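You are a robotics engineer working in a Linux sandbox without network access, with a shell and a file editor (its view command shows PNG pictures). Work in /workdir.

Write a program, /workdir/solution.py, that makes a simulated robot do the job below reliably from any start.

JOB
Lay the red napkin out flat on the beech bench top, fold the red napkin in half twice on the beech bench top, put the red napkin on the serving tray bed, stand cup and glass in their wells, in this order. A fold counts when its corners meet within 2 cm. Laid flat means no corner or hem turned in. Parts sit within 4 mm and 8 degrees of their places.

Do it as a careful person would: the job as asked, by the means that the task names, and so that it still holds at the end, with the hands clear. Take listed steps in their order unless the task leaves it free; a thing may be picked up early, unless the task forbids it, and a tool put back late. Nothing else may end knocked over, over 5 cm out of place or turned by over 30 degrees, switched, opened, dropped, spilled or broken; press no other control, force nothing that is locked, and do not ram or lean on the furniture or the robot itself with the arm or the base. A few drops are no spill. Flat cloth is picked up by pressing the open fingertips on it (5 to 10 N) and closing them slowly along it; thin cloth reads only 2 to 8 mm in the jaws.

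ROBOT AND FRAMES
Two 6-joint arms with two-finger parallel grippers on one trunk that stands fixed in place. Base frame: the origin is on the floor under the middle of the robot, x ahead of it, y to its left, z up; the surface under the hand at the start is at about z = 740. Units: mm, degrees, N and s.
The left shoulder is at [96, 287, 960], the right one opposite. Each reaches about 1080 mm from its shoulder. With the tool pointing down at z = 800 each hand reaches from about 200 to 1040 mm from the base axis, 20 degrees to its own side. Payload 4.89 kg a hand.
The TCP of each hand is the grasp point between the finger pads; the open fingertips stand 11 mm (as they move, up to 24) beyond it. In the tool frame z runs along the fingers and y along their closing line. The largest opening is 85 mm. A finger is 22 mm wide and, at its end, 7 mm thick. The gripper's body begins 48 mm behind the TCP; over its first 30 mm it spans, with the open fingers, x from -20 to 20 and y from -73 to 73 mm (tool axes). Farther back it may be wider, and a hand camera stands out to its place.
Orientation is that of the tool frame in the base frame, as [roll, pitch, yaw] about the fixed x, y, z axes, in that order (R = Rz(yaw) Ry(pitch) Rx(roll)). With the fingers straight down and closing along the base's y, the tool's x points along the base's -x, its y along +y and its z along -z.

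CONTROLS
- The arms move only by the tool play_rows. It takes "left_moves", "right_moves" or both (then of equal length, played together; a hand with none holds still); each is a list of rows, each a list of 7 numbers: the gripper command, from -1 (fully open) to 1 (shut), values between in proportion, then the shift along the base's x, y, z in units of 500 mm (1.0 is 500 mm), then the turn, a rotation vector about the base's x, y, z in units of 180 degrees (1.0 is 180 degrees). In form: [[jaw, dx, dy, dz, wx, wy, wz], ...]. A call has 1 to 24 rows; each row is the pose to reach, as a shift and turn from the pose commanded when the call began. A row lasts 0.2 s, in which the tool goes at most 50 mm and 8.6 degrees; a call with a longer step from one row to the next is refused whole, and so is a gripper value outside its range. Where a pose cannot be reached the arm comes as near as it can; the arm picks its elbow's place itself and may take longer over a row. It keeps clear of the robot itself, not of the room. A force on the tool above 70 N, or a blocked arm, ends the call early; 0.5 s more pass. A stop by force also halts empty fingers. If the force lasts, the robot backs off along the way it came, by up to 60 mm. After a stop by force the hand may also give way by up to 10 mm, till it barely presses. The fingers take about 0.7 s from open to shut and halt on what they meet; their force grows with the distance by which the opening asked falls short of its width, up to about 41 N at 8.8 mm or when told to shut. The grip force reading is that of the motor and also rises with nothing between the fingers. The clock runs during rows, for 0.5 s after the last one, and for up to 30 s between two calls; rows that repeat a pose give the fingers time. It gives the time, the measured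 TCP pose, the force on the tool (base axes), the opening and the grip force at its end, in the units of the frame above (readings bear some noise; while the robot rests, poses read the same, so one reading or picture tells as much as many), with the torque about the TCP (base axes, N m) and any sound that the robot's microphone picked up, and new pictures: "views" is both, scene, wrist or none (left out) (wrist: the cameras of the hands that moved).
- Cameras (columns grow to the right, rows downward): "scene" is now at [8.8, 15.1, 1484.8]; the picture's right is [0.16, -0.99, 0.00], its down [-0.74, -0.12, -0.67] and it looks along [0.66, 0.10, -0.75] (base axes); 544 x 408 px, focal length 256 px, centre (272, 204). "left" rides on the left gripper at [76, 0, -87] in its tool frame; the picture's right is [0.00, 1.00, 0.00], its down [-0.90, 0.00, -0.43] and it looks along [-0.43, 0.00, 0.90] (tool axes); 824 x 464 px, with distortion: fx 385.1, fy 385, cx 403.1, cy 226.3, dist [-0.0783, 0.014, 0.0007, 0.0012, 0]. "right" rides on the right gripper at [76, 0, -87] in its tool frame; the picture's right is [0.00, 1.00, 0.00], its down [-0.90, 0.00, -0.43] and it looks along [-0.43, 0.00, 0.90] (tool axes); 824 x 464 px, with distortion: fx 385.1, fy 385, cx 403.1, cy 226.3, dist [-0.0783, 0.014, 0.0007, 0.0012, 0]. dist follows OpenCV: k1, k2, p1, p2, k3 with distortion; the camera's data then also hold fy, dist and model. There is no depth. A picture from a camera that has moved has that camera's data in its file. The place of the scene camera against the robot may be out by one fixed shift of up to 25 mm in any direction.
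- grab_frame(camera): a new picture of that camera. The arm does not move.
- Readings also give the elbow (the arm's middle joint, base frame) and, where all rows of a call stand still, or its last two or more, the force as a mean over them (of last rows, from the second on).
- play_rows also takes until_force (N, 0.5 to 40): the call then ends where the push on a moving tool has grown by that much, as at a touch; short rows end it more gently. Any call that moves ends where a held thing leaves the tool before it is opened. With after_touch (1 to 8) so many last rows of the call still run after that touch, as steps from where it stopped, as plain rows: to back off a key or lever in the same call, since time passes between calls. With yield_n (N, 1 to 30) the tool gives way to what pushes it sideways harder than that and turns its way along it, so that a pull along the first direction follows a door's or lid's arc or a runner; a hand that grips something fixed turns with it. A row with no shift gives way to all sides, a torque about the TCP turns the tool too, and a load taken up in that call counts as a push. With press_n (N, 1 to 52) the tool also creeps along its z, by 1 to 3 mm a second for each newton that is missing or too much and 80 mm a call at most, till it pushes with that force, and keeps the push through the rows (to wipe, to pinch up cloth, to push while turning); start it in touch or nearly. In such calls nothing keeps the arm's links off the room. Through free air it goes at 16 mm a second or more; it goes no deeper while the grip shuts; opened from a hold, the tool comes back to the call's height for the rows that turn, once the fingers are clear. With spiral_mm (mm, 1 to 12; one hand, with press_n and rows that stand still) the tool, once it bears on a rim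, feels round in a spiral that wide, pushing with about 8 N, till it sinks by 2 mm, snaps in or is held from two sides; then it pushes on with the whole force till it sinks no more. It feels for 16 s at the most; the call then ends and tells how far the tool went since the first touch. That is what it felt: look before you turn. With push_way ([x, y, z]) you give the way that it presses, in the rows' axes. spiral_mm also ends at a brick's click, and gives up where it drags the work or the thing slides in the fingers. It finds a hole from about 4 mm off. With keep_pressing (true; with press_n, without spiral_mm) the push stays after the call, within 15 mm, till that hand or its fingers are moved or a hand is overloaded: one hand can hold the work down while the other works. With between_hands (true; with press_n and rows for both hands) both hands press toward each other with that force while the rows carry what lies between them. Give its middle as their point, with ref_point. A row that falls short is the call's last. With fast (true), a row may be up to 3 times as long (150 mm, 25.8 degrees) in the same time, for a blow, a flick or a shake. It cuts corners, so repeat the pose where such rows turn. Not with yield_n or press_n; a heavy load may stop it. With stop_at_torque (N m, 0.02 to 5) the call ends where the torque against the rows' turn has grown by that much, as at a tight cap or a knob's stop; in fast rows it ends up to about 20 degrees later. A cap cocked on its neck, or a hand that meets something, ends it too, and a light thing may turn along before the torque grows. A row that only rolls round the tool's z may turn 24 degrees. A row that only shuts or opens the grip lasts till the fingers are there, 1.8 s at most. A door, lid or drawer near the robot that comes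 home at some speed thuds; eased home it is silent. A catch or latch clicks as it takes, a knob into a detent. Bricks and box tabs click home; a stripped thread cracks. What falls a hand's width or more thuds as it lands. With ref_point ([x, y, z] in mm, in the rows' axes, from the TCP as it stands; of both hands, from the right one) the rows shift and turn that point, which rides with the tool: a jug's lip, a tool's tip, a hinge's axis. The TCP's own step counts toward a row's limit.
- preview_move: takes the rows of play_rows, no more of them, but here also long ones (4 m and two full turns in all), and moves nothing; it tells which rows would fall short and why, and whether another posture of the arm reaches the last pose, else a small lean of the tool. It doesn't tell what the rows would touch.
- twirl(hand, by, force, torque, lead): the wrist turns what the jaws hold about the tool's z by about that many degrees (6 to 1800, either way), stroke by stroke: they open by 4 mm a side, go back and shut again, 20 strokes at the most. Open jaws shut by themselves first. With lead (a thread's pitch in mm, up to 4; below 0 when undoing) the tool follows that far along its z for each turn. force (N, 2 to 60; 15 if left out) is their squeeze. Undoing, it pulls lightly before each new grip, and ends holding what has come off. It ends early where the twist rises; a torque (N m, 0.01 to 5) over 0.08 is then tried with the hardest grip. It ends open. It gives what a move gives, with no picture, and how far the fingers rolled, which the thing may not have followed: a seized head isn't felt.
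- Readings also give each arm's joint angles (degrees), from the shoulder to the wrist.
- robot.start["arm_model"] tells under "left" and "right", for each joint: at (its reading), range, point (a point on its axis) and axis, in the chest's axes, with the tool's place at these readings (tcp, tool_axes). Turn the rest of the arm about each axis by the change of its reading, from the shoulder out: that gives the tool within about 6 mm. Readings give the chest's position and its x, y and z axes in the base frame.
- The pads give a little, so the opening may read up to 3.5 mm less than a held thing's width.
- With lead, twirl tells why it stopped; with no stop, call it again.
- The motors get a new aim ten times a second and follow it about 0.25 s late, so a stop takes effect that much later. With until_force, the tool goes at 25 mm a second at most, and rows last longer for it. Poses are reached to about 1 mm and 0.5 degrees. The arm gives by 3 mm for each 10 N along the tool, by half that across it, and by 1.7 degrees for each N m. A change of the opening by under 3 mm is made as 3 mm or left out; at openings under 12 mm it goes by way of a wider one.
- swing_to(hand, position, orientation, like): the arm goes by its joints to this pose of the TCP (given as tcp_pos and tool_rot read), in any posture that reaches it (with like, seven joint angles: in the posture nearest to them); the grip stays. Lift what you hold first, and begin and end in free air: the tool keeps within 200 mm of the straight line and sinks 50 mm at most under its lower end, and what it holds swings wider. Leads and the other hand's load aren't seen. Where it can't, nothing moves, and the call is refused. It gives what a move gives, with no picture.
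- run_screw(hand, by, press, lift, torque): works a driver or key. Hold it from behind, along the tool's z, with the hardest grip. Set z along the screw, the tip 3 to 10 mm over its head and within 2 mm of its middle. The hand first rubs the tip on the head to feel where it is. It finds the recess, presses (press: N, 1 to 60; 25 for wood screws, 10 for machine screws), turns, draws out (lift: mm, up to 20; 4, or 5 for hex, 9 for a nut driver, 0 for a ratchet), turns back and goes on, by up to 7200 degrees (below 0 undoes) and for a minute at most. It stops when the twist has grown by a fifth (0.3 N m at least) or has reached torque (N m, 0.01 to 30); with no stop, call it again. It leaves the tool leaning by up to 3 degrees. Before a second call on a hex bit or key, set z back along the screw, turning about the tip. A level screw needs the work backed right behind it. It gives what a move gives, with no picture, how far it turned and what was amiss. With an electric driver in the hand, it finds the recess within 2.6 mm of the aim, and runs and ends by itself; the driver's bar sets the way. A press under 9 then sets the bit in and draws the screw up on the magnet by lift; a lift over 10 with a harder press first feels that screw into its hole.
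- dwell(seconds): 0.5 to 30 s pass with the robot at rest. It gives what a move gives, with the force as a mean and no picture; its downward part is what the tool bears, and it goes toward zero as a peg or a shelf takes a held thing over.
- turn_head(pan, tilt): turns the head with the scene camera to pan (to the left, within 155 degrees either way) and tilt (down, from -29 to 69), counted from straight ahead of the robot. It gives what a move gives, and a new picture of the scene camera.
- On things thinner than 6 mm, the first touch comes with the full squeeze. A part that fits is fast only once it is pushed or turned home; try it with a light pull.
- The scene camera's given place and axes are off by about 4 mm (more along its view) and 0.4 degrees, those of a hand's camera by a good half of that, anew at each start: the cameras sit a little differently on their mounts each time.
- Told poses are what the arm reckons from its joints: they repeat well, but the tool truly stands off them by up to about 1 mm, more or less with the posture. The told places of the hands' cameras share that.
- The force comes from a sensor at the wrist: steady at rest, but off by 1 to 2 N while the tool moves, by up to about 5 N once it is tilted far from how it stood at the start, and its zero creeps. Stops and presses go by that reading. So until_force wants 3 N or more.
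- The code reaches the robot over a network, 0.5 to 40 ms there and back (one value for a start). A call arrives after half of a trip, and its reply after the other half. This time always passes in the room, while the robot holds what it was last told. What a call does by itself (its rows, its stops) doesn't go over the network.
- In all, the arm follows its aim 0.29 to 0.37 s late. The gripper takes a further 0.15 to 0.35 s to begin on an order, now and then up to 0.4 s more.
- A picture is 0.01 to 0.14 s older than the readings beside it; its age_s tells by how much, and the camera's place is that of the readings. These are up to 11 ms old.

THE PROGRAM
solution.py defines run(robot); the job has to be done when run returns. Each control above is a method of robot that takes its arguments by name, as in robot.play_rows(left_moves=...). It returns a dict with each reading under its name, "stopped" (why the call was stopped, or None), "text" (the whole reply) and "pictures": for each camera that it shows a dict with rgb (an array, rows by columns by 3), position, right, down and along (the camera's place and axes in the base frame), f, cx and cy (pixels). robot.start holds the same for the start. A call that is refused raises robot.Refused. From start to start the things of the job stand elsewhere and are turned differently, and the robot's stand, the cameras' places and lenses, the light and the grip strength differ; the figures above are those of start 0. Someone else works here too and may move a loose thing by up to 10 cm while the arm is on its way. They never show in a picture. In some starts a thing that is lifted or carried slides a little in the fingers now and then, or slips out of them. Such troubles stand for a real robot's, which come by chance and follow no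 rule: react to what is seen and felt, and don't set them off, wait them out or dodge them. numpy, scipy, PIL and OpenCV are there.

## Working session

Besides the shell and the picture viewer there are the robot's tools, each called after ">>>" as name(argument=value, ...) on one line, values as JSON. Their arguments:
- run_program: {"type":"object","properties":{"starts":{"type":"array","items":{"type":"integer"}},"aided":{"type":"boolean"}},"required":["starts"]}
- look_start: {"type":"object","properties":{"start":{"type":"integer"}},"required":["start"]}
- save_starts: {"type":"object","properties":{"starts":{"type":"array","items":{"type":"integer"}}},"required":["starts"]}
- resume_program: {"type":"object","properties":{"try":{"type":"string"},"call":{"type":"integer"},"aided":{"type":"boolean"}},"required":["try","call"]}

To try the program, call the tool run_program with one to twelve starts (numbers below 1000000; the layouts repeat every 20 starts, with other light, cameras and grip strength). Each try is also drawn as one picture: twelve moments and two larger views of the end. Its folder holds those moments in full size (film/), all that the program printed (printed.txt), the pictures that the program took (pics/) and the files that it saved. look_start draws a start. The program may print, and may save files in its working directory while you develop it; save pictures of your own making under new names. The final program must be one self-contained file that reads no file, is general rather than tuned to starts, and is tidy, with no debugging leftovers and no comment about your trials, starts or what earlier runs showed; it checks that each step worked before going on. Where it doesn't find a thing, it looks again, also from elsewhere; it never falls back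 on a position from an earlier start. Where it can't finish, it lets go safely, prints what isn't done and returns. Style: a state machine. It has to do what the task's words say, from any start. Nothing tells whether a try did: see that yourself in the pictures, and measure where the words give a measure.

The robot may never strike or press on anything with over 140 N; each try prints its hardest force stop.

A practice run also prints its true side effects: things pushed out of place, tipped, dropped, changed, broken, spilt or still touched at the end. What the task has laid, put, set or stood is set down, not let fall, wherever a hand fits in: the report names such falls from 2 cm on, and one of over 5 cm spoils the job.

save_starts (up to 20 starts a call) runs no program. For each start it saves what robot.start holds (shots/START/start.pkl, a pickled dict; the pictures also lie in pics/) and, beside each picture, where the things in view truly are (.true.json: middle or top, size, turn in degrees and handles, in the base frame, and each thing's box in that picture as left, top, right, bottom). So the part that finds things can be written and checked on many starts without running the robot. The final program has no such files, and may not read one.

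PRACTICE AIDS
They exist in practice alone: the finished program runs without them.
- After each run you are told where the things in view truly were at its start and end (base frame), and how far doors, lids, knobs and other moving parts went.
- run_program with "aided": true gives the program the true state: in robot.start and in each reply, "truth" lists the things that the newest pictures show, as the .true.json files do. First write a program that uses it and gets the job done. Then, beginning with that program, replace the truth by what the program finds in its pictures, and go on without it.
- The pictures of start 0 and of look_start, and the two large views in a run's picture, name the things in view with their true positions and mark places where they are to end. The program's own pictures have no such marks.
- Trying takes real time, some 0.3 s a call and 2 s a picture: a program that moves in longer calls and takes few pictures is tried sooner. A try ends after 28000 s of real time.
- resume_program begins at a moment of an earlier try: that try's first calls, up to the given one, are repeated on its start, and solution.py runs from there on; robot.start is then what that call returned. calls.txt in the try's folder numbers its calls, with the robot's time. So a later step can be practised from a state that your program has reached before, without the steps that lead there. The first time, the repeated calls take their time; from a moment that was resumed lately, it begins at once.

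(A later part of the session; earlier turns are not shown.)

```bash
cd /workdir; cat src/d_skills.py; cat src/dev.py
```

```text
# ------------------------------------------------------------------ skills

class Worker:
    """What the robot can do with its eyes and hands; each skill checks its result or raises a Setback."""

    def __init__(self, robot):
        self.hands = Hands(robot)
        self.cup, self.glass = Cup(), Glass()
        self.layout = self.napkin_xy = None
        self.laid_toward, self.doubted, self.misses = np.zeros(2), False, 0

    # --- looking

    def view(self, xy, height, hands=HANDS[::-1]):
        """A picture of xy from this height, taken by the free hand that gets most easily straight over it."""
        poses, options = self.hands.poses(), []
        stances = [(0, 0, 12), (0, 0, 0), (0, 0, 24), (12, 0, 0), (24, 0, -12), (36, 0, -24),
                   (0, 20, 12), (0, -20, 12), (12, 30, 0), (12, -30, 0)]
        for h in (h for h in hands if not self.hands.holding[h]):
            for yaw, (ahead, aside, back) in itertools.product(np.arange(-180, 180, 30), stances):
                over = xy - height * turned(np.tan(np.radians([ahead, aside])), yaw)
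                p = nearest_yaw(h, looking_down(over, height, yaw, back), prefer=poses[h][3])
                if Arm(h, p).is_possible() and (not self.hands.holding[other(h)] or room_beside(h, p, poses) > 25):
                    cost = (norm(p[:3] - poses[h][:3]) + 5 * abs(p[3] - poses[h][3]) + 400 * hands.index(h)
                            + 20 * abs(back + ahead - 12) + 50 * np.hypot(ahead, aside))
                    options.append((cost, h, p))
        for _, h, p in sorted(options, key=lambda option: option[0])[:40]:
            if self.hands.route({h: p}) is not None:
                self.hands.travel({h: p})
                return self.hands.picture(h)
        raise Setback("no place to look from")

    def see_napkin(self, height=430.0, cell=1.5, level=2.0):
        """The napkin's whole outline, from as many pictures as that takes."""
        aim = centre = self.napkin_xy
        pictures = []
        for _ in range(5):
            pictures.append(self.view(aim, height))
            cloth = Cloth(pictures, self.layout.bench, Grid.around(centre, 380, 3.0))
            centre, unseen = cloth.centre, cloth.unseen_edge()
            if len(unseen) < 3:
                self.napkin_xy = centre
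                low, high = cloth.outline.min(0) - 60, cloth.outline.max(0) + 60
                return Cloth(pictures, self.layout.bench, Grid(low, high, cell), level)
            aim = unseen[np.argmin(cdist(unseen, unseen).sum(1))]
            aim = aim + 40 * unit(aim - centre)
        raise Setback("the napkin's outline was not seen all round")

    def see_corner(self, hand, near, first, second):
        """The corner that should lie near this point, in a picture from where the hand stands."""
        cloth = Cloth([self.hands.picture(hand)], self.layout.bench, Grid.around(near, 90, 1.0), 1.0)
        corner = cloth.corner(near, np.asarray(first), np.asarray(second))
        log('  corner', hand, corner, corner - near)  #dev
        if norm(corner - near) > 55:
            raise Setback("a corner of the napkin is not where it should be")
        return corner

    def locate(self, vessel, hands=HANDS[::-1]):
        xy = vessel.trace(self.view(vessel.xy, vessel.floor + vessel.height + 200, hands), vessel.xy)
        if xy is None:
            vessel.xy = None
            raise Setback(f"the {vessel.name} is not where it was")
        vessel.xy = xy

    def locate_tray(self):
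        """Looks down into the empty wells and brings the tray's place up to date."""
        tray, vessels = self.layout.tray, [v for v in self.layout.vessels if v.floor == 0]
        local = np.array([v.well for v in vessels])
        picture = self.view(tray.at(local.mean(0)), 250.0, ["left"])
        found = [v.trace_well(picture, tray.at(v.well)) for v in vessels]
        if any(xy is None for xy in found) or abs(norm(found[0] - found[-1]) - norm(local[0] - local[-1])) > 4:
            raise Setback("the tray is not where it was")
        yaw = bearing(found[0] - found[1]) - bearing(local[0] - local[1]) if len(found) > 1 else tray.yaw
        self.layout.tray = Tray(np.mean(found, axis=0) - turned(local.mean(0), yaw), yaw)
        log('tray', self.layout.tray.centre, round(yaw, 1), found)  #dev

    def calibrate(self, hand, xy, level, trace):
        """Finds how the camera sits on its mount, from a circle seen from opposite sides at two heights."""
        heights = (level + 190, level + 340)
        for yaw in Arm(hand, pose(xy, 0, 0)).azimuth + np.array([-90, -70, -110, -50, -130]):
            poses = [looking_down(xy, z, yaw + turn) for z, turn in zip(heights + heights[::-1], (0, 0, 180, 180))]
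            if all(Arm(hand, p).is_possible() for p in poses):
                break
        terms, found = [], []
        for p in poses:
            self.hands.travel({hand: p})
            self.hands.call("dwell", seconds=0.5)
            picture = self.hands.picture(hand)
            centre = trace(picture, xy)
            if centre is None:
                raise Setback("a round mark was lost from view")
            across, distance = picture.axes[:2, :2].T, picture.origin[2] - BENCH_Z - level
            terms.append(np.c_[np.eye(2), -across, -across * distance])
            found.append(centre)
        solution, *_ = np.linalg.lstsq(np.vstack(terms), np.hstack(found), rcond=None)
        misfit = np.abs(np.vstack(terms) @ solution - np.hstack(found)).max()
        log('calibrated', hand, solution[:4], solution[4:] * 57.3, 'misfit', round(misfit, 2))  #dev
        if misfit > 1.5:
            raise Setback("a round mark moved while it was measured")
        self.hands.mounting[hand] = self.hands.mounting[hand] + solution[2:]
        return solution[:2]

    # --- cup and glass

    def vessel_grips(self, hand, vessel):
        """Upright grips round the rim, clear of the handle and of the other vessel, best first."""
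        neighbour = self.cup if vessel is self.glass else self.glass
        apart, options = neighbour.xy - vessel.xy, []
        for yaw in np.arange(-180, 180, 15.0):
            p = nearest_yaw(hand, pose(vessel.xy, vessel.floor + vessel.height - 28, yaw))
            off_handle = 0 if vessel.handle is None else abs(wrap(yaw - vessel.handle, 180))
            fingers = np.outer([-60, 60], heading(yaw + 90))
            room = np.linalg.norm(fingers - apart, axis=1).min()
            arms = [Arm(hand, at_height(p, z)) for z in (height_of(p), Hands.TRAVEL_HEIGHT)]
            if off_handle < 45 and room > 55 and arms[1].spare_reach() > 4 and all(a.is_possible() for a in arms):
                cost = off_handle / 30 + max(110 - room, 0) / 20 + abs(p[3] - Arm(hand, p).azimuth) / 90
                options.append((cost, p))
        return [p for _, p in sorted(options, key=lambda option: option[0])]

    def carry_way(self, hand, vessel, goal, napkin):
        """Points from the vessel to the goal that keep on the bench, clear of the other vessel and,
        unless it lies on the tray and there is no way round, of the napkin."""
        neighbour = self.cup if vessel is self.glass else self.glass
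        off_cloth = napkin.grid.depth(~napkin.mask, border=False)

        def rooms(xy):
            reach = np.linalg.norm(xy - Arm.base_of(hand)[:2], axis=-1)
            return np.array([np.minimum(self.layout.bench.depth(xy) - 45, Arm.walls[1] - 195 - xy[..., 1]),
                             reach - 300, 880 - reach,
                             np.linalg.norm(xy - neighbour.xy, axis=-1) - 115,
                             napkin.grid.sample(off_cloth, xy, outside=999) - 65])

        least = np.minimum(rooms(np.array([vessel.xy, goal])).min(1) - 3, 0)
        for count in (5, 4)[:1 + int(self.layout.tray.distance(napkin.centre) < 0)]:
            way = way_between(vessel.xy, goal, lambda xy: (rooms(xy) >= least[:, None, None])[:count].all(0))
            if way is not None and np.linalg.norm(np.diff(way, axis=0), axis=1).sum() < norm(goal - vessel.xy) + 300:
                return way
        return None

    def parking_way(self, hand, vessel, napkin):
        """A way for the left hand to a free spot off the workplace, or for the right hand to hand it over."""
        layout, workplace = self.layout, self.layout.workplace()
        neighbour = self.cup if vessel is self.glass else self.glass
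        spots = layout.bench.grid(30.0).points().reshape(-1, 2)
        free = ((layout.bench.depth(spots) > 50) & (spots[:, 1] < Arm.walls[1] - 195) & (layout.tray.distance(spots) > 70)
                & (np.linalg.norm(spots - neighbour.xy, axis=1) > 135) & (cdist(spots, napkin.outline).min(1) > 90))
        for h in {hand, "left"}:
            free &= np.abs(np.linalg.norm(spots - Arm.base_of(h)[:2], axis=1) - 575) < 225
        cost = np.linalg.norm(spots - vessel.xy, axis=1)
        if hand == "left":
            bed, well = layout.tray.at(Tray.BED), layout.tray.at(vessel.well)
            to_well = np.linspace(spots, well, 12)
            cost = (np.linalg.norm(spots - well, axis=1)
                    + 2 * np.maximum(190 - np.linalg.norm(to_well - bed, axis=-1), 0).max(0)
                    + 3 * np.maximum(300 - cdist(spots, np.linspace(workplace, bed, 12)).min(1), 0)
                    + 4 * np.maximum(500 - np.linalg.norm(spots - workplace, axis=1), 0)
                    + 4 * np.maximum(workplace[1] + 380 - spots[:, 1], 0))
        if norm(vessel.xy - Arm.base_of(hand)[:2]) > 850 or not self.vessel_grips(hand, vessel):
            return None
        spots = (spot for spot in spots[free][np.argsort(cost[free])] if all(
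            Arm(h, pose(spot + (0, 15), z, 0)).is_possible() for h in {hand, "left"} for z in (15, 70, 130)))
        ways = (self.carry_way(hand, vessel, spot, napkin) for spot in itertools.islice(spots, 12))
        return next((way for way in ways if way is not None), None)

    def move_vessel(self, hand, vessel, way, floor):
        """Carries the vessel, just clear of what is under it, and sets it down on the floor at the way's end."""
        hands, goal = self.hands, way[-1]
        grip = next((p for p in self.vessel_grips(hand, vessel)
                     if hands.route({hand: shifted(p, up=55)}) is not None), None)
        if grip is None:
            raise Setback(f"no grip on the {vessel.name}")
        hands.travel({hand: shifted(grip, up=55)})
        seen = vessel.trace(hands.picture(hand), vessel.xy, strict=False)
        if seen is None or norm(seen - vessel.xy) > 8:
            raise Setback(f"the {vessel.name} has moved")
        if hands.move({hand: [grip]}, step=5.0, until_force=8):
            raise Setback(f"the fingers met the {vessel.name} too early")
        hands.grip([hand], [2 * vessel.radius + 10] * 2 + [2 * vessel.radius - 7] * 4)
        show(hands, 'gripped ' + vessel.name)  #dev
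        if abs(hands.gap(hand) - 2 * vessel.radius) > 5.5:
            raise Setback(f"the {vessel.name} was not gripped")
        hands.holding[hand] = vessel
        standing = height_of(grip) - vessel.floor
        tray = self.layout.tray
        ground = (Tray.HEIGHT + 12) * (tray.distance(way) < 160)
        heights = standing + 10 + ndimage.maximum_filter1d(ground, 3)
        swing = Arm(hand, pose(goal, 0, 0)).azimuth - Arm(hand, grip).azimuth
        swing = np.clip(grip[3], *grip[3] + swing + np.array([-25, 25])) - grip[3]
        poses = [pose(xy, z, grip[3] + swing * t) for xy, z, t in zip(way, heights, np.linspace(0, 1, len(way)))]
        stride = max(1, int(24 / np.linalg.norm(np.diff(way, axis=0), axis=1).max()))
        hands.move({hand: poses[:-1:stride] + poses[-1:]}, step=25.0)
        vessel.xy = goal
        self.set_down(hand, at_height(poses[-1], standing + floor), feel=floor > 0)
        vessel.floor = floor

    def set_down(self, hand, goal, feel=False):
        """Lowers a held vessel until it bears; if that is too early, it feels for the well."""
        hands, vessel = self.hands, self.hands.holding[hand]
        carrying = hands.force(hand)[2]
        for _ in range(4):
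            touched = hands.move({hand: [shifted(goal, up=-4)]}, step=2.5, short=True, until_force=4)
            show(hands, f'touched {touched} {hands.pose(hand)[2] - goal[2]:.1f} carrying {carrying}')  #dev
            if not touched or hands.pose(hand)[2] < goal[2] + 1 or hands.force(hand)[2] > carrying + 2.5:
                break
        if feel and hands.pose(hand)[2] > goal[2] + 3:
            hands.grip([hand], [hands.jaw[hand]] * 3, press_n=6, spiral_mm=4)
            show(hands, f'spiralled {hands.pose(hand)[2] - goal[2]:.1f}')  #dev
        hands.holding[hand] = None
        hands.grip([hand], [2 * vessel.radius + 8] * 2 + [OPEN - 5] * 2)
        hands.move({hand: [shifted(hands.pose(hand), up=55)]}, step=20.0, short=True)

    # --- cloth

    def pinch(self, grips, opening, force=7.0, expected=None):
        """Presses the open fingertips on the cloth and closes them slowly along it."""
        hands, names = self.hands, list(grips)
        hands.travel({h: at_height(p, HOVER) for h, p in grips.items()}, gap=opening)
        self.confirm(names[-1], expected)
        hands.move({h: [at_height(p, 5 + 0.15 * norm(p[4:]) + self.layout.level(p))] for h, p in grips.items()},
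                   step=25.0)
        closing = [*np.arange(opening - 5, 44, -5), *np.arange(min(opening - 10, 42), 11, -10)]
        hands.grip(names, [opening] * 5 + closing + [0] * 6, press_n=force)
        show(hands, 'pinched')  #dev
        hands.holding.update({h: "napkin" for h in names})
        if min(map(hands.gap, names)) < 1.0:
            self.release(names, opening)
            self.misses += 1
            raise Missed("the fingers closed on nothing")
        self.misses = 0

    def confirm(self, hand, expected):
        """Makes sure, just before touching it, that the napkin still lies as it was seen."""
        self.doubted = expected is not None and not self.doubted and expected.has_moved_in(self.hands.picture(hand))
        if self.doubted:
            raise Setback("the napkin has moved")

    def check_cloth_held(self):
        for h in HANDS:
            if self.hands.holding[h] == "napkin" and self.hands.gap(h) < 0.7:
                self.hands.holding[h] = None
                raise Setback(f"the {h} hand has no cloth")

    @staticmethod
    def single_grips(xy, closing):
        """Hands, with their grips, whose jaws close along this direction at xy; the easiest first."""
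        grips = [(h, grip_at(h, xy, bearing(closing) + turn)) for h in HANDS for turn in (90, -90)]
        return sorted(((h, p) for h, p in grips if p is not None), key=lambda grip: (
            abs(Arm(*grip).roll) + 5 * norm(grip[1][4:]) + norm(xy - Arm.base_of(grip[0])[:2])))

    def press(self, grips, opening, level=0.0, expected=None, force=4.0):
        """Sets the fingertips on the cloth and tells at what height they bear on it."""
        hands = self.hands
        hands.travel({**Hands.REST, **{h: at_height(p, HOVER) for h, p in grips.items()}}, gap=opening)
        self.confirm(list(grips)[-1], expected)
        hands.move({h: [at_height(p, level + 4 - 8 * (opening / OPEN) ** 2)] for h, p in grips.items()},
                   step=25.0, short=True)
        hands.grip(grips, [opening] * 7, press_n=force)
        return np.mean([height_of(hands.pose(h)) for h in grips])

    def push(self, stances, opening, step, level=0.0, expected=None):
        """Presses the open fingertips lightly on the cloth and takes it along through the stances."""
        hands = self.hands
        height = self.press(stances[0], opening, level, expected)
        ways = {h: [at_height(p, height) for p in way] for h, way in ways_through(stances[1:]).items()}
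        hands.move(ways, step=step, short=True, press_n=4)
        hands.move({h: [at_height(hands.pose(h), HOVER)] for h in ways}, short=True)

    def slide(self, spot, shift, turn, level=0.0, expected=None):
        """Shifts and turns the cloth with one hand that presses on this spot."""
        hands, options = self.hands, []
        for h, yaw in itertools.product(HANDS, np.arange(-180, 180, 15)):
            grip = grip_at(h, spot, yaw)
            if grip is not None:
                way = [grip] + [within_reach(h, pose(spot + share * shift, 0, grip[3] + part * turn))
                                for share, part in ((0.5, 0.0), (1.0, 1.0))]
                if all(Arm(h, p).is_possible() for p in way):
                    cost = 20 * sum(norm(p[4:]) for p in way) + abs(grip[3] + turn / 2 - Arm(h, grip).azimuth)
                    options.append((cost + norm(spot - Arm.base_of(h)[:2]) / 5, h, way))
        for _, h, way in sorted(options, key=lambda option: option[0]):
            goals = {**Hands.REST, h: at_height(way[0], HOVER)}
            if hands.route(goals) is not None and hands.is_free(goals, {h: way}):
                self.push([{h: p} for p in way], 64.0, np.clip(norm(shift) / 4, 4, 20), level, expected)
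                self.napkin_xy = spot + shift + turned(self.napkin_xy - spot, turn)
                return
        raise Setback("the napkin is out of reach")

    def sweep(self, corner, outward):
        """Brushes outward over a corner, just clear of flat cloth, so that what stands up is laid down."""
        for h, grip in self.single_grips(corner + 12 * outward, outward):
            last = at_height(grip, 4 + 0.2 * norm(grip[4:]))
            first = shifted(last, -62 * outward)
            if self.hands.route({h: at_height(first, HOVER)}) is not None:
                self.hands.travel({h: at_height(first, HOVER)}, gap=0.0)
                self.hands.move({h: [first]}, step=25.0)
                self.hands.move({h: [last, at_height(last, 30)]}, step=10.0)
                return

    def stretch(self, width):
        """Draws the hands apart to this distance, or until the cloth between them is taut."""
        hands, poses = self.hands, self.hands.poses()
        apart = poses["left"][:2] - poses["right"][:2]
        spread = unit(apart) * np.clip(width - norm(apart), 0, 130) / 2
        if norm(spread) > 1:
            hands.move({h: [within_reach(h, shifted(poses[h], SIDE[h] * spread))] for h in HANDS},
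                       step=3.0, until_force=3.5)
            show(hands, f'stretched from {norm(apart):.0f} to {norm(hands.pose("left")[:2] - hands.pose("right")[:2]):.0f}')  #dev

    def iron(self):
        """Presses the shut fingertips on the ridges that the hands, now just above them, have left in the cloth."""
        hands = self.hands
        spots = {h: at_height(p, 3) for h, p in self.released.items()}
        hands.move({h: [at_height(p, 35)] * 3 for h, p in spots.items()}, gap=V.get('irongap', 0.0), short=True)
        hands.move({h: [shifted(p, V.get('ironx', 0) * self.laid_toward)] for h, p in spots.items()}, step=12.0, short=True)
        hands.grip(HANDS, [hands.jaw["left"]] * 8, press_n=V.get('iron', 10))
        hands.move({h: [at_height(hands.pose(h), HOVER)] for h in HANDS}, short=True)

    def lay(self, plan, taut=None):
        """Lifts the held cloth till it hangs, draws it out to the width taut and lays it down."""
        hands, laying = self.hands, plan.laying
        hands.move(plan.lifting, step=35.0)
        hands.call("dwell", seconds=1.0)
        self.check_cloth_held()
        if taut:
            before = hands.poses()
            self.stretch(taut)
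            laying = {h: [within_reach(h, shifted(p, hands.pose(h)[:2] - before[h][:2])) for p in way]
                      for h, way in laying.items()}
        hands.move({h: [at_height(p, height_of(p) + self.layout.level(p) * (height_of(p) < 20)) for p in way[1:]]
                    for h, way in laying.items()}, step=25.0)
        self.check_cloth_held()
        self.napkin_xy, self.laid_toward = plan.centre, plan.forward

    def release(self, names, opening=34.0):
        """Opens the fingers and draws them back along themselves."""
        hands = self.hands
        for h in names:
            hands.holding[h] = None
        poses = self.released = {h: hands.pose(h) for h in names}
        hands.move({h: [shifted(p, up=6)] * 3 for h, p in poses.items()}, gap=opening, short=True)
        hands.move({h: [within_reach(h, p - np.r_[90 * tool_axes(p)[:, 2], 0, 0, 0])] for h, p in poses.items()},
                   short=True)

    def plan_pair(self, options, plan_lay):
        """The first of these pairs of grips that the hands get to and from which a lay can follow, with that lay."""
        for grips in options:
            if self.hands.route({h: at_height(p, HOVER) for h, p in grips.items()}) is not None:
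                plan = plan_lay(grips)
                if plan:
                    return grips, plan
        return None, None

    def let_go(self):
        """Sets down whatever is held and lifts the open hands clear."""
        hands = self.hands
        for step in [self.put_vessel_down, self.put_cloth_down] * 3:
            with contextlib.suppress(Setback):
                step()
        hands.holding = {h: None for h in HANDS}
        poses = hands.poses()
        hands.play({h: [p] * 3 for h, p in poses.items()},
                   {h: [max(hands.jaw[h], 16.0 if norm(p[4:]) > 30 else 60.0)] * 3 for h, p in poses.items()})
        low = {h: p for h, p in poses.items() if height_of(p) < Hands.TRAVEL_HEIGHT - 10}
        if low:
            hands.move({h: [within_reach(h, at_height(p, Hands.TRAVEL_HEIGHT))] for h, p in low.items()},
                       step=30.0, short=True)

    def put_vessel_down(self):
        for h, held in self.hands.holding.items():
            if isinstance(held, Vessel):
                held.xy = None
                self.set_down(h, at_height(self.hands.pose(h), held.height - 28))

    def put_cloth_down(self):
        hands = self.hands
        poses = {h: p for h, p in hands.poses().items() if hands.holding[h] == "napkin" and height_of(p) > 45}
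        for share in (1.0, 0.5, 0.0)[:3 * bool(poses)]:
            inward = share * (self.layout.workplace() - middle_of(poses))
            ways = {h: [within_reach(h, at_height(shifted(p, inward), 25))] for h, p in poses.items()}
            if hands.is_free(hands.poses(), ways):
                return hands.move(ways, step=30.0)
import os, json, time
V={}
def log(*a):
    with open('log.txt','a') as f, np.printoptions(precision=1,suppress=True,linewidth=200): print(*a,file=f)
def variant():
    d='/workdir/dev/q'
    for f in sorted(os.listdir(d)):
        if f.endswith('.todo'):
            try: os.rename(f'{d}/{f}',f'{d}/{f}.done')
            except OSError: continue
            v=json.load(open(f'{d}/{f}.done')); log('variant',v); return v
    return {}
def thing(H,name='red napkin'):
    tr=H.reading.get('truth')
    if tr is None: return None
    if isinstance(tr,dict): tr=tr['things']
    for t in tr:
        if t['name']==name: return t
def show(H,tag):
    L=H.reading
    log(tag,'t',L['time_s'],*[f"| {h[0]} {H.pose(h).round(1).tolist()} F{L[h+'_force']} gap {L[h+'_finger_gap']} ff {L[h+'_finger_force']}" for h in HANDS])
def truth(H,tag,fresh=True):
    if 'truth' not in H.reading: return
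    if fresh: H.call('grab_frame',camera='scene')
    n=thing(H)
    if not n: log('T',tag,None); return
    oc=np.array(n['own_corners']); D=cdist(oc,oc)
    log('T',tag,'t',H.reading['time_s'],oc.astype(int).tolist(),'open',n['lies_open'],'top',n['top_z'],'pairs',np.sort(D[np.triu_indices(4,1)])[[0,1,5]].round(1))
    return oc
```

```bash
cd /workdir; cat src/a_motion.py
```

```text
import collections
import contextlib
import itertools

import cv2
import numpy as np
from scipy import ndimage, optimize
from scipy.spatial.distance import cdist
from scipy.spatial.transform import Rotation

HANDS = ("left", "right")
SIDE = {"left": 1, "right": -1}
BENCH_Z = 740.0
TIP = 24.0          # from the TCP to the ends of the shut fingers
OPEN = 85.0
NAPKIN = 350.0      # the length of its hems
HOVER = 60.0        # from where the fingers come down on cloth
UP = np.array([0.0, 0.0, 1.0])


class Setback(Exception):
    """A step did not work; the state machine looks again and decides anew."""


class Missed(Setback):
    """A pinch came up empty and has been opened again."""


# ------------------------------------------------------------------ geometry

def unit(v):
    v = np.asarray(v, float)
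    return v / max(np.linalg.norm(v), 1e-9)


def norm(v):
    return float(np.linalg.norm(v))


def bearing(v):
    return float(np.degrees(np.arctan2(v[1], v[0])))


def heading(degrees):
    return np.array([np.cos(np.radians(degrees)), np.sin(np.radians(degrees))])


def left_of(v):
    return np.array([-v[1], v[0]])


def wrap(degrees, period=360.0):
    return (degrees + period / 2) % period - period / 2


def other(hand):
    return HANDS[hand == "left"]


def pose(xy, height, yaw, lean=(0.0, 0.0)):
    """A hand's pose: where the shut fingertips are (height over the bench), the way its
    camera faces (the jaws close across it), and the degrees the fingertips swing along x and y."""
    return np.array([xy[0], xy[1], BENCH_Z + height, yaw, lean[0], lean[1]], float)


def shifted(p, xy=(0.0, 0.0), up=0.0):
    return p + [xy[0], xy[1], up, 0, 0, 0]


def at_height(p, height):
    return shifted(p, up=BENCH_Z + height - p[2])


def height_of(p):
    return p[2] - BENCH_Z


def middle_of(poses):
    return np.mean([p[:2] for p in poses.values()], axis=0)


def ways_through(stances):
    """For each hand its poses, from a list of both hands' poses."""
    return {h: [stance[h] for stance in stances] for h in stances[0]}


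def turned(v, degrees):
    c, s = heading(degrees)
    return c * v + s * left_of(v)


def tool_axes(p):
    c, s = heading(p[3])
    upright = np.array([[-c, -s, 0.0], [-s, c, 0.0], [0.0, 0.0, -1.0]])
    return cv2.Rodrigues(np.radians([p[5], -p[4], 0.0]))[0] @ upright


# ------------------------------------------------------------------ the arms' shape

class Arm:
    """Where the links of one arm stand for a pose of its hand."""
    UPPER, FORE, OFFSET, WRIST, TOOL = 425.0, 392.0, 134.0, 100.0, 242.0
    SILL_Z, SILL_DEPTH = 960.0, 65.0
    walls = np.array([np.inf, np.inf])      # behind the bench and to its left, once it has been seen

    def __init__(self, hand, p):
        self.side, self.p, self.axes = SIDE[hand], p, tool_axes(p)
        self.base = self.base_of(hand)
        z = self.axes[:, 2]
        self.wrist = p[:3] - (TIP + self.TOOL) * z
        out = (self.wrist - self.base)[:2]
        self.azimuth = bearing(out) + self.side * np.degrees(
            np.arcsin(min(1.0, self.OFFSET / norm(out))))
        c, s = heading(self.azimuth)
        self.ahead, self.across = np.array([c, s, 0.0]), np.array([-s, c, 0.0])
        self.knuckle = unit([-z[2] * c, -z[2] * s, z[0] * c + z[1] * s])
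        end = self.wrist - self.WRIST * self.knuckle - self.base
        self.span = np.array([end @ self.ahead, end[2]])
        roll = bearing([-self.axes[:, 0] @ self.knuckle, self.axes[:, 1] @ -self.knuckle])
        self.roll = p[3] - self.azimuth + wrap(roll - p[3] + self.azimuth)

    @staticmethod
    def base_of(hand):
        return np.array([60.0, 420.0 * SIDE[hand], 960.0])

    def spare_reach(self):
        return min(self.UPPER + self.FORE - 8 - norm(self.span), self.span[0] - 170)

    def is_reachable(self):
        return self.spare_reach() >= 0 and abs(self.roll) <= 171 and self.clears_walls()

    def is_possible(self):
        """Whether the pose is reachable with the gripper's body and camera well above the bench."""
        x, y, z = self.axes[2]
        lowest = min(80 * x - 125 * z - 20 * abs(y) - 32, -80 * z - 52 * abs(y) - 20)
        return height_of(self.p) + lowest > 16 and self.is_reachable()

    def clears_walls(self):
        if np.all(self.wrist[:2] < self.walls - 330):
            return True
        centres, radii = self.spheres()
        room = self.walls - centres[:, :2] - radii[:, None]
        room[np.abs(centres[:, 2] - self.SILL_Z) < radii + 45, 1] -= self.SILL_DEPTH
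        return room.min() > 15

    def spheres(self):
        """Centres and radii of balls that together cover the forearm, wrist, gripper and camera."""
        x, y, z = self.axes.T
        d = min(norm(self.span), self.UPPER + self.FORE)
        rise = bearing(self.span) + np.degrees(np.arccos(np.clip(
            (d * d + self.UPPER ** 2 - self.FORE ** 2) / (2 * d * self.UPPER), -1, 1)))
        c, s = heading(rise)
        elbow = self.base + self.UPPER * (c * self.ahead + s * UP)
        inward = -self.side * self.across
        end = self.base + self.span[0] * self.ahead + self.span[1] * UP
        joint, tip = end + self.OFFSET * inward, self.p[:3]
        rods = [(elbow, elbow + 150 * inward, 60, 4), (elbow, end, 46, 10),
                (end - 25 * inward, joint, 44, 5), (joint - 25 * self.knuckle, self.wrist, 44, 4),
                (self.wrist - 25 * z, tip - 115 * z, 44, 6),
                (tip - 80 * z - 52 * y, tip - 80 * z + 52 * y, 24, 4),
                (tip - 40 * z - 35 * y, tip - 40 * z + 35 * y, 18, 3),
                (tip - 125 * z + 80 * x - 20 * y, tip - 125 * z + 80 * x + 20 * y, 32, 2)]
        centres = [a + (b - a) * np.linspace(0, 1, n)[:, None] for a, b, _, n in rods]
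        return np.vstack(centres), np.concatenate([[r] * n for _, _, r, n in rods])


def clearance(left, right):
    (a, ra), (b, rb) = Arm("left", left).spheres(), Arm("right", right).spheres()
    return float((cdist(a, b) - ra[:, None] - rb).min())


def room_beside(hand, p, poses):
    """The clearance between the arms with this hand at p and the other one where poses has it."""
    return clearance(**{**poses, hand: p})


def within_reach(hand, p, most=40.0):
    """The pose itself, or with the fingers swung as far as the arm needs to get there and keep off the wall."""
    swings = np.arange(0.0, most + 1, 4.0)[:, None]
    out = p[:2] - Arm.base_of(hand)[:2]
    reaching = p + swings * np.r_[0, 0, 0, 0, unit(out) * np.sign(norm(out) - 500)]
    p = next((q for q in reaching if Arm(hand, q).spare_reach() >= 6), p)
    return next((q for q in p + swings * [0, 0, 0, 0, 0, 1] if Arm(hand, q).clears_walls()), p)


def nearest_yaw(hand, p, period=360.0, prefer=None):
    """The same grip, turned by whole periods so that the wrist stays within its range."""
    middle = Arm(hand, p).azimuth
    yaws = [y for y in p[3] + period * np.arange(-8, 9) if abs(y - middle) <= 162]
    prefer = middle if prefer is None else prefer
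    q = p.copy()
    q[3] = min(yaws, key=lambda y: abs(y - prefer)) if yaws else middle + wrap(p[3] - middle)
    return q


def looking_down(xy, height, yaw, back=12.0):
    """The pose that holds the hand's camera at this height over xy, with the fingers swung back out of its view."""
    p = pose(xy, height, yaw, -back * heading(yaw))
    p[:3] -= tool_axes(p) @ [76.0, 0.0, -87.0 - TIP]
    return p


# ------------------------------------------------------------------ moving

class Hands:
    """Moves both hands along straight legs, after checking reach and the room between the arms."""
    ROOM, TRAVEL_HEIGHT = 15.0, 120.0
    REST = {h: pose((430, 480 * SIDE[h]), 320, 0) for h in HANDS}

    def __init__(self, robot):
        self.robot, self.reading = robot, dict(robot.start)
        self.jaw = {h: min(self.gap(h), OPEN) if self.gap(h) > 12 else 0.0 for h in HANDS}
        self.holding = {h: None for h in HANDS}
        self.mounting = {h: np.zeros(4) for h in HANDS}

    def call(self, control, **arguments):
        try:
            reply = getattr(self.robot, control)(**arguments)
        except self.robot.Refused as refusal:
            raise Setback(f"refused: {refusal}") from None
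        self.reading.update(reply)
        return reply

    def gap(self, hand):
        return self.reading[hand + "_finger_gap"]

    def force(self, hand):
        return np.array(self.reading[hand + "_force"], float)

    def pose(self, hand):
        axes = Rotation.from_euler("xyz", self.reading[hand + "_tool_rot"], degrees=True).as_matrix()
        z = axes[:, 2]
        lean = unit(z[:2]) * np.degrees(np.arccos(np.clip(-z[2], -1, 1)))
        upright = cv2.Rodrigues(np.radians([-lean[1], lean[0], 0.0]))[0] @ axes
        p = np.r_[self.reading[hand + "_tcp_pos"] + TIP * z, bearing(-upright[:, 0]), lean]
        arm = Arm(hand, p)
        p[3] += wrap(arm.roll) - arm.roll
        return p

    def poses(self):
        return {h: self.pose(h) for h in HANDS}

    def picture(self, hand):
        picture = Picture(self.call("grab_frame", camera=hand)["pictures"][hand], self.mounting[hand])
        picture.hide_fingers(self.gap(hand))
        picture.hide_arm(Arm(other(hand), self.pose(other(hand))))
        return picture

    @staticmethod
    def rows(start, ways, step):
        """For each hand the poses, row by row, that lead from start through its waypoints."""
        rows, last = {h: [] for h in ways}, dict(start)
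        for goals in zip(*ways.values()):
            changes = {h: goal - last[h] for h, goal in zip(ways, goals)}
            count = int(np.ceil(max(max((norm(c[:3]) + 0.42 * norm(c[4:])) / step,
                                        (abs(c[3]) + norm(c[4:])) / 7.5, 1) for c in changes.values())))
            for h, change in changes.items():
                rows[h] += [last[h] + change * k / count for k in range(1, count + 1)]
                last[h] = rows[h][-1]
        return rows

    @classmethod
    def is_free(cls, start, ways, step=45.0, test=Arm.is_possible):
        rows = cls.rows(start, ways, step)
        least = min(cls.ROOM, clearance(start["left"], start["right"]) - 1)
        for poses in zip(*rows.values()):
            now = {**start, **dict(zip(rows, poses))}
            if not all(norm(now[h] - start[h]) < 25 or test(Arm(h, now[h])) for h in rows):
                return False
            if clearance(now["left"], now["right"]) < least:
                return False
        return True

    def play(self, rows, gaps, **options):
        """Plays rows of poses and openings; tells whether a touch ended them."""
        total = len(next(iter(rows.values())))
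        for first in range(0, total, 24):
            moves = {}
            for h in rows:
                now = self.pose(h)
                axes = tool_axes(now)
                moves[h + "_moves"] = []
                for p, gap in zip(rows[h][first:first + 24], gaps[h][first:first + 24]):
                    goal = tool_axes(p)
                    shift = (p[:3] - TIP * goal[:, 2]) - (now[:3] - TIP * axes[:, 2])
                    turn = Rotation.from_matrix(goal @ axes.T).as_rotvec()
                    moves[h + "_moves"].append([1 - 2 * gap / OPEN, *shift / 500, *turn / np.pi])
                    self.jaw[h] = gap
            reply = self.call("play_rows", **moves, **options)
            if reply["stopped"] and "until_force" in options:
                return True
            if "left the tool" in str(reply["stopped"]) and not any(self.holding.values()):
                rest = first + np.argmin(sum(cdist([self.pose(h)], rows[h][first:first + 24]) for h in rows))
                return self.play(*[{h: part[h][rest:] for h in rows} for part in (rows, gaps)], **options)
            if reply["stopped"]:
                raise Setback(f"stopped: {reply['stopped']}")
            if any(norm(self.pose(h)[:2] - rows[h][:first + 24][-1][:2]) > 15 for h in rows):
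                raise Setback("a hand fell short of its aim")
        return False

    def move(self, ways, step=42.0, gap=None, short=False, **options):
        """Takes each hand named in ways through its list of poses; a short move up or down is always made."""
        start = self.poses()
        if not short and not self.is_free(start, ways):
            log('NOT FREE', start, ways)  #dev
            raise Setback("the way is out of reach or too near the other arm")
        rows = self.rows(start, ways, step)
        gaps = {h: [self.jaw[h] if gap is None else gap] * len(rows[h]) for h in rows}
        return self.play(rows, gaps, **options)

    def overhead(self, hand, first, last, bend):
        """Up, across and down; with a bend, the arm swings round at its first or its last reach."""
        ends = [at_height(p, max(height_of(p), self.TRAVEL_HEIGHT)) for p in (first, last)]
        if bend is not None:
            base, via = Arm.base_of(hand)[:2], np.mean(ends, axis=0)
            via[:2] = base + norm(ends[bend][:2] - base) * unit(ends[1 - bend][:2] - base)
            ends.insert(1, via)
        return [within_reach(hand, p) for p in ends] + [last]

    def route(self, goals, start=None):
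        """The moves that take empty hands to their goals, high over the bench; None if there are none."""
        start = start or self.poses()
        idle = {h: self.REST[h] for h in HANDS if h not in goals and not self.holding[h]}
        rests = {h: self.REST[h] for h in goals}
        singly = [{h: goal} for h, goal in goals.items()]
        orders = [[goals], [{**goals, **idle}], [idle, goals], singly, singly[::-1],
                  [{**rests, **idle}, goals], [rests, *singly], [rests, *singly[::-1]]]
        for bend, order in itertools.product((None, 0, 1), orders):
            now, moves = dict(start), []
            for stage in filter(None, order):
                moves.append({h: self.overhead(h, now[h], goal, bend) for h, goal in stage.items()})
                if not self.is_free(now, moves[-1]):
                    break
                now.update(stage)
            else:
                return moves
        return None

    def travel(self, goals, gap=OPEN):
        moves = self.route(goals)
        if moves is None:
            log('NO ROUTE', self.poses(), goals)  #dev
            raise Setback("no free way for the hands")
        for ways in moves:
            self.move(ways, step=48.0, gap=gap)

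    def grip(self, hands, openings, **options):
        """Runs the jaws through these openings where the hands stand."""
        return self.play({h: [self.pose(h)] * len(openings) for h in hands},
                         {h: list(openings) for h in hands}, **options)
```

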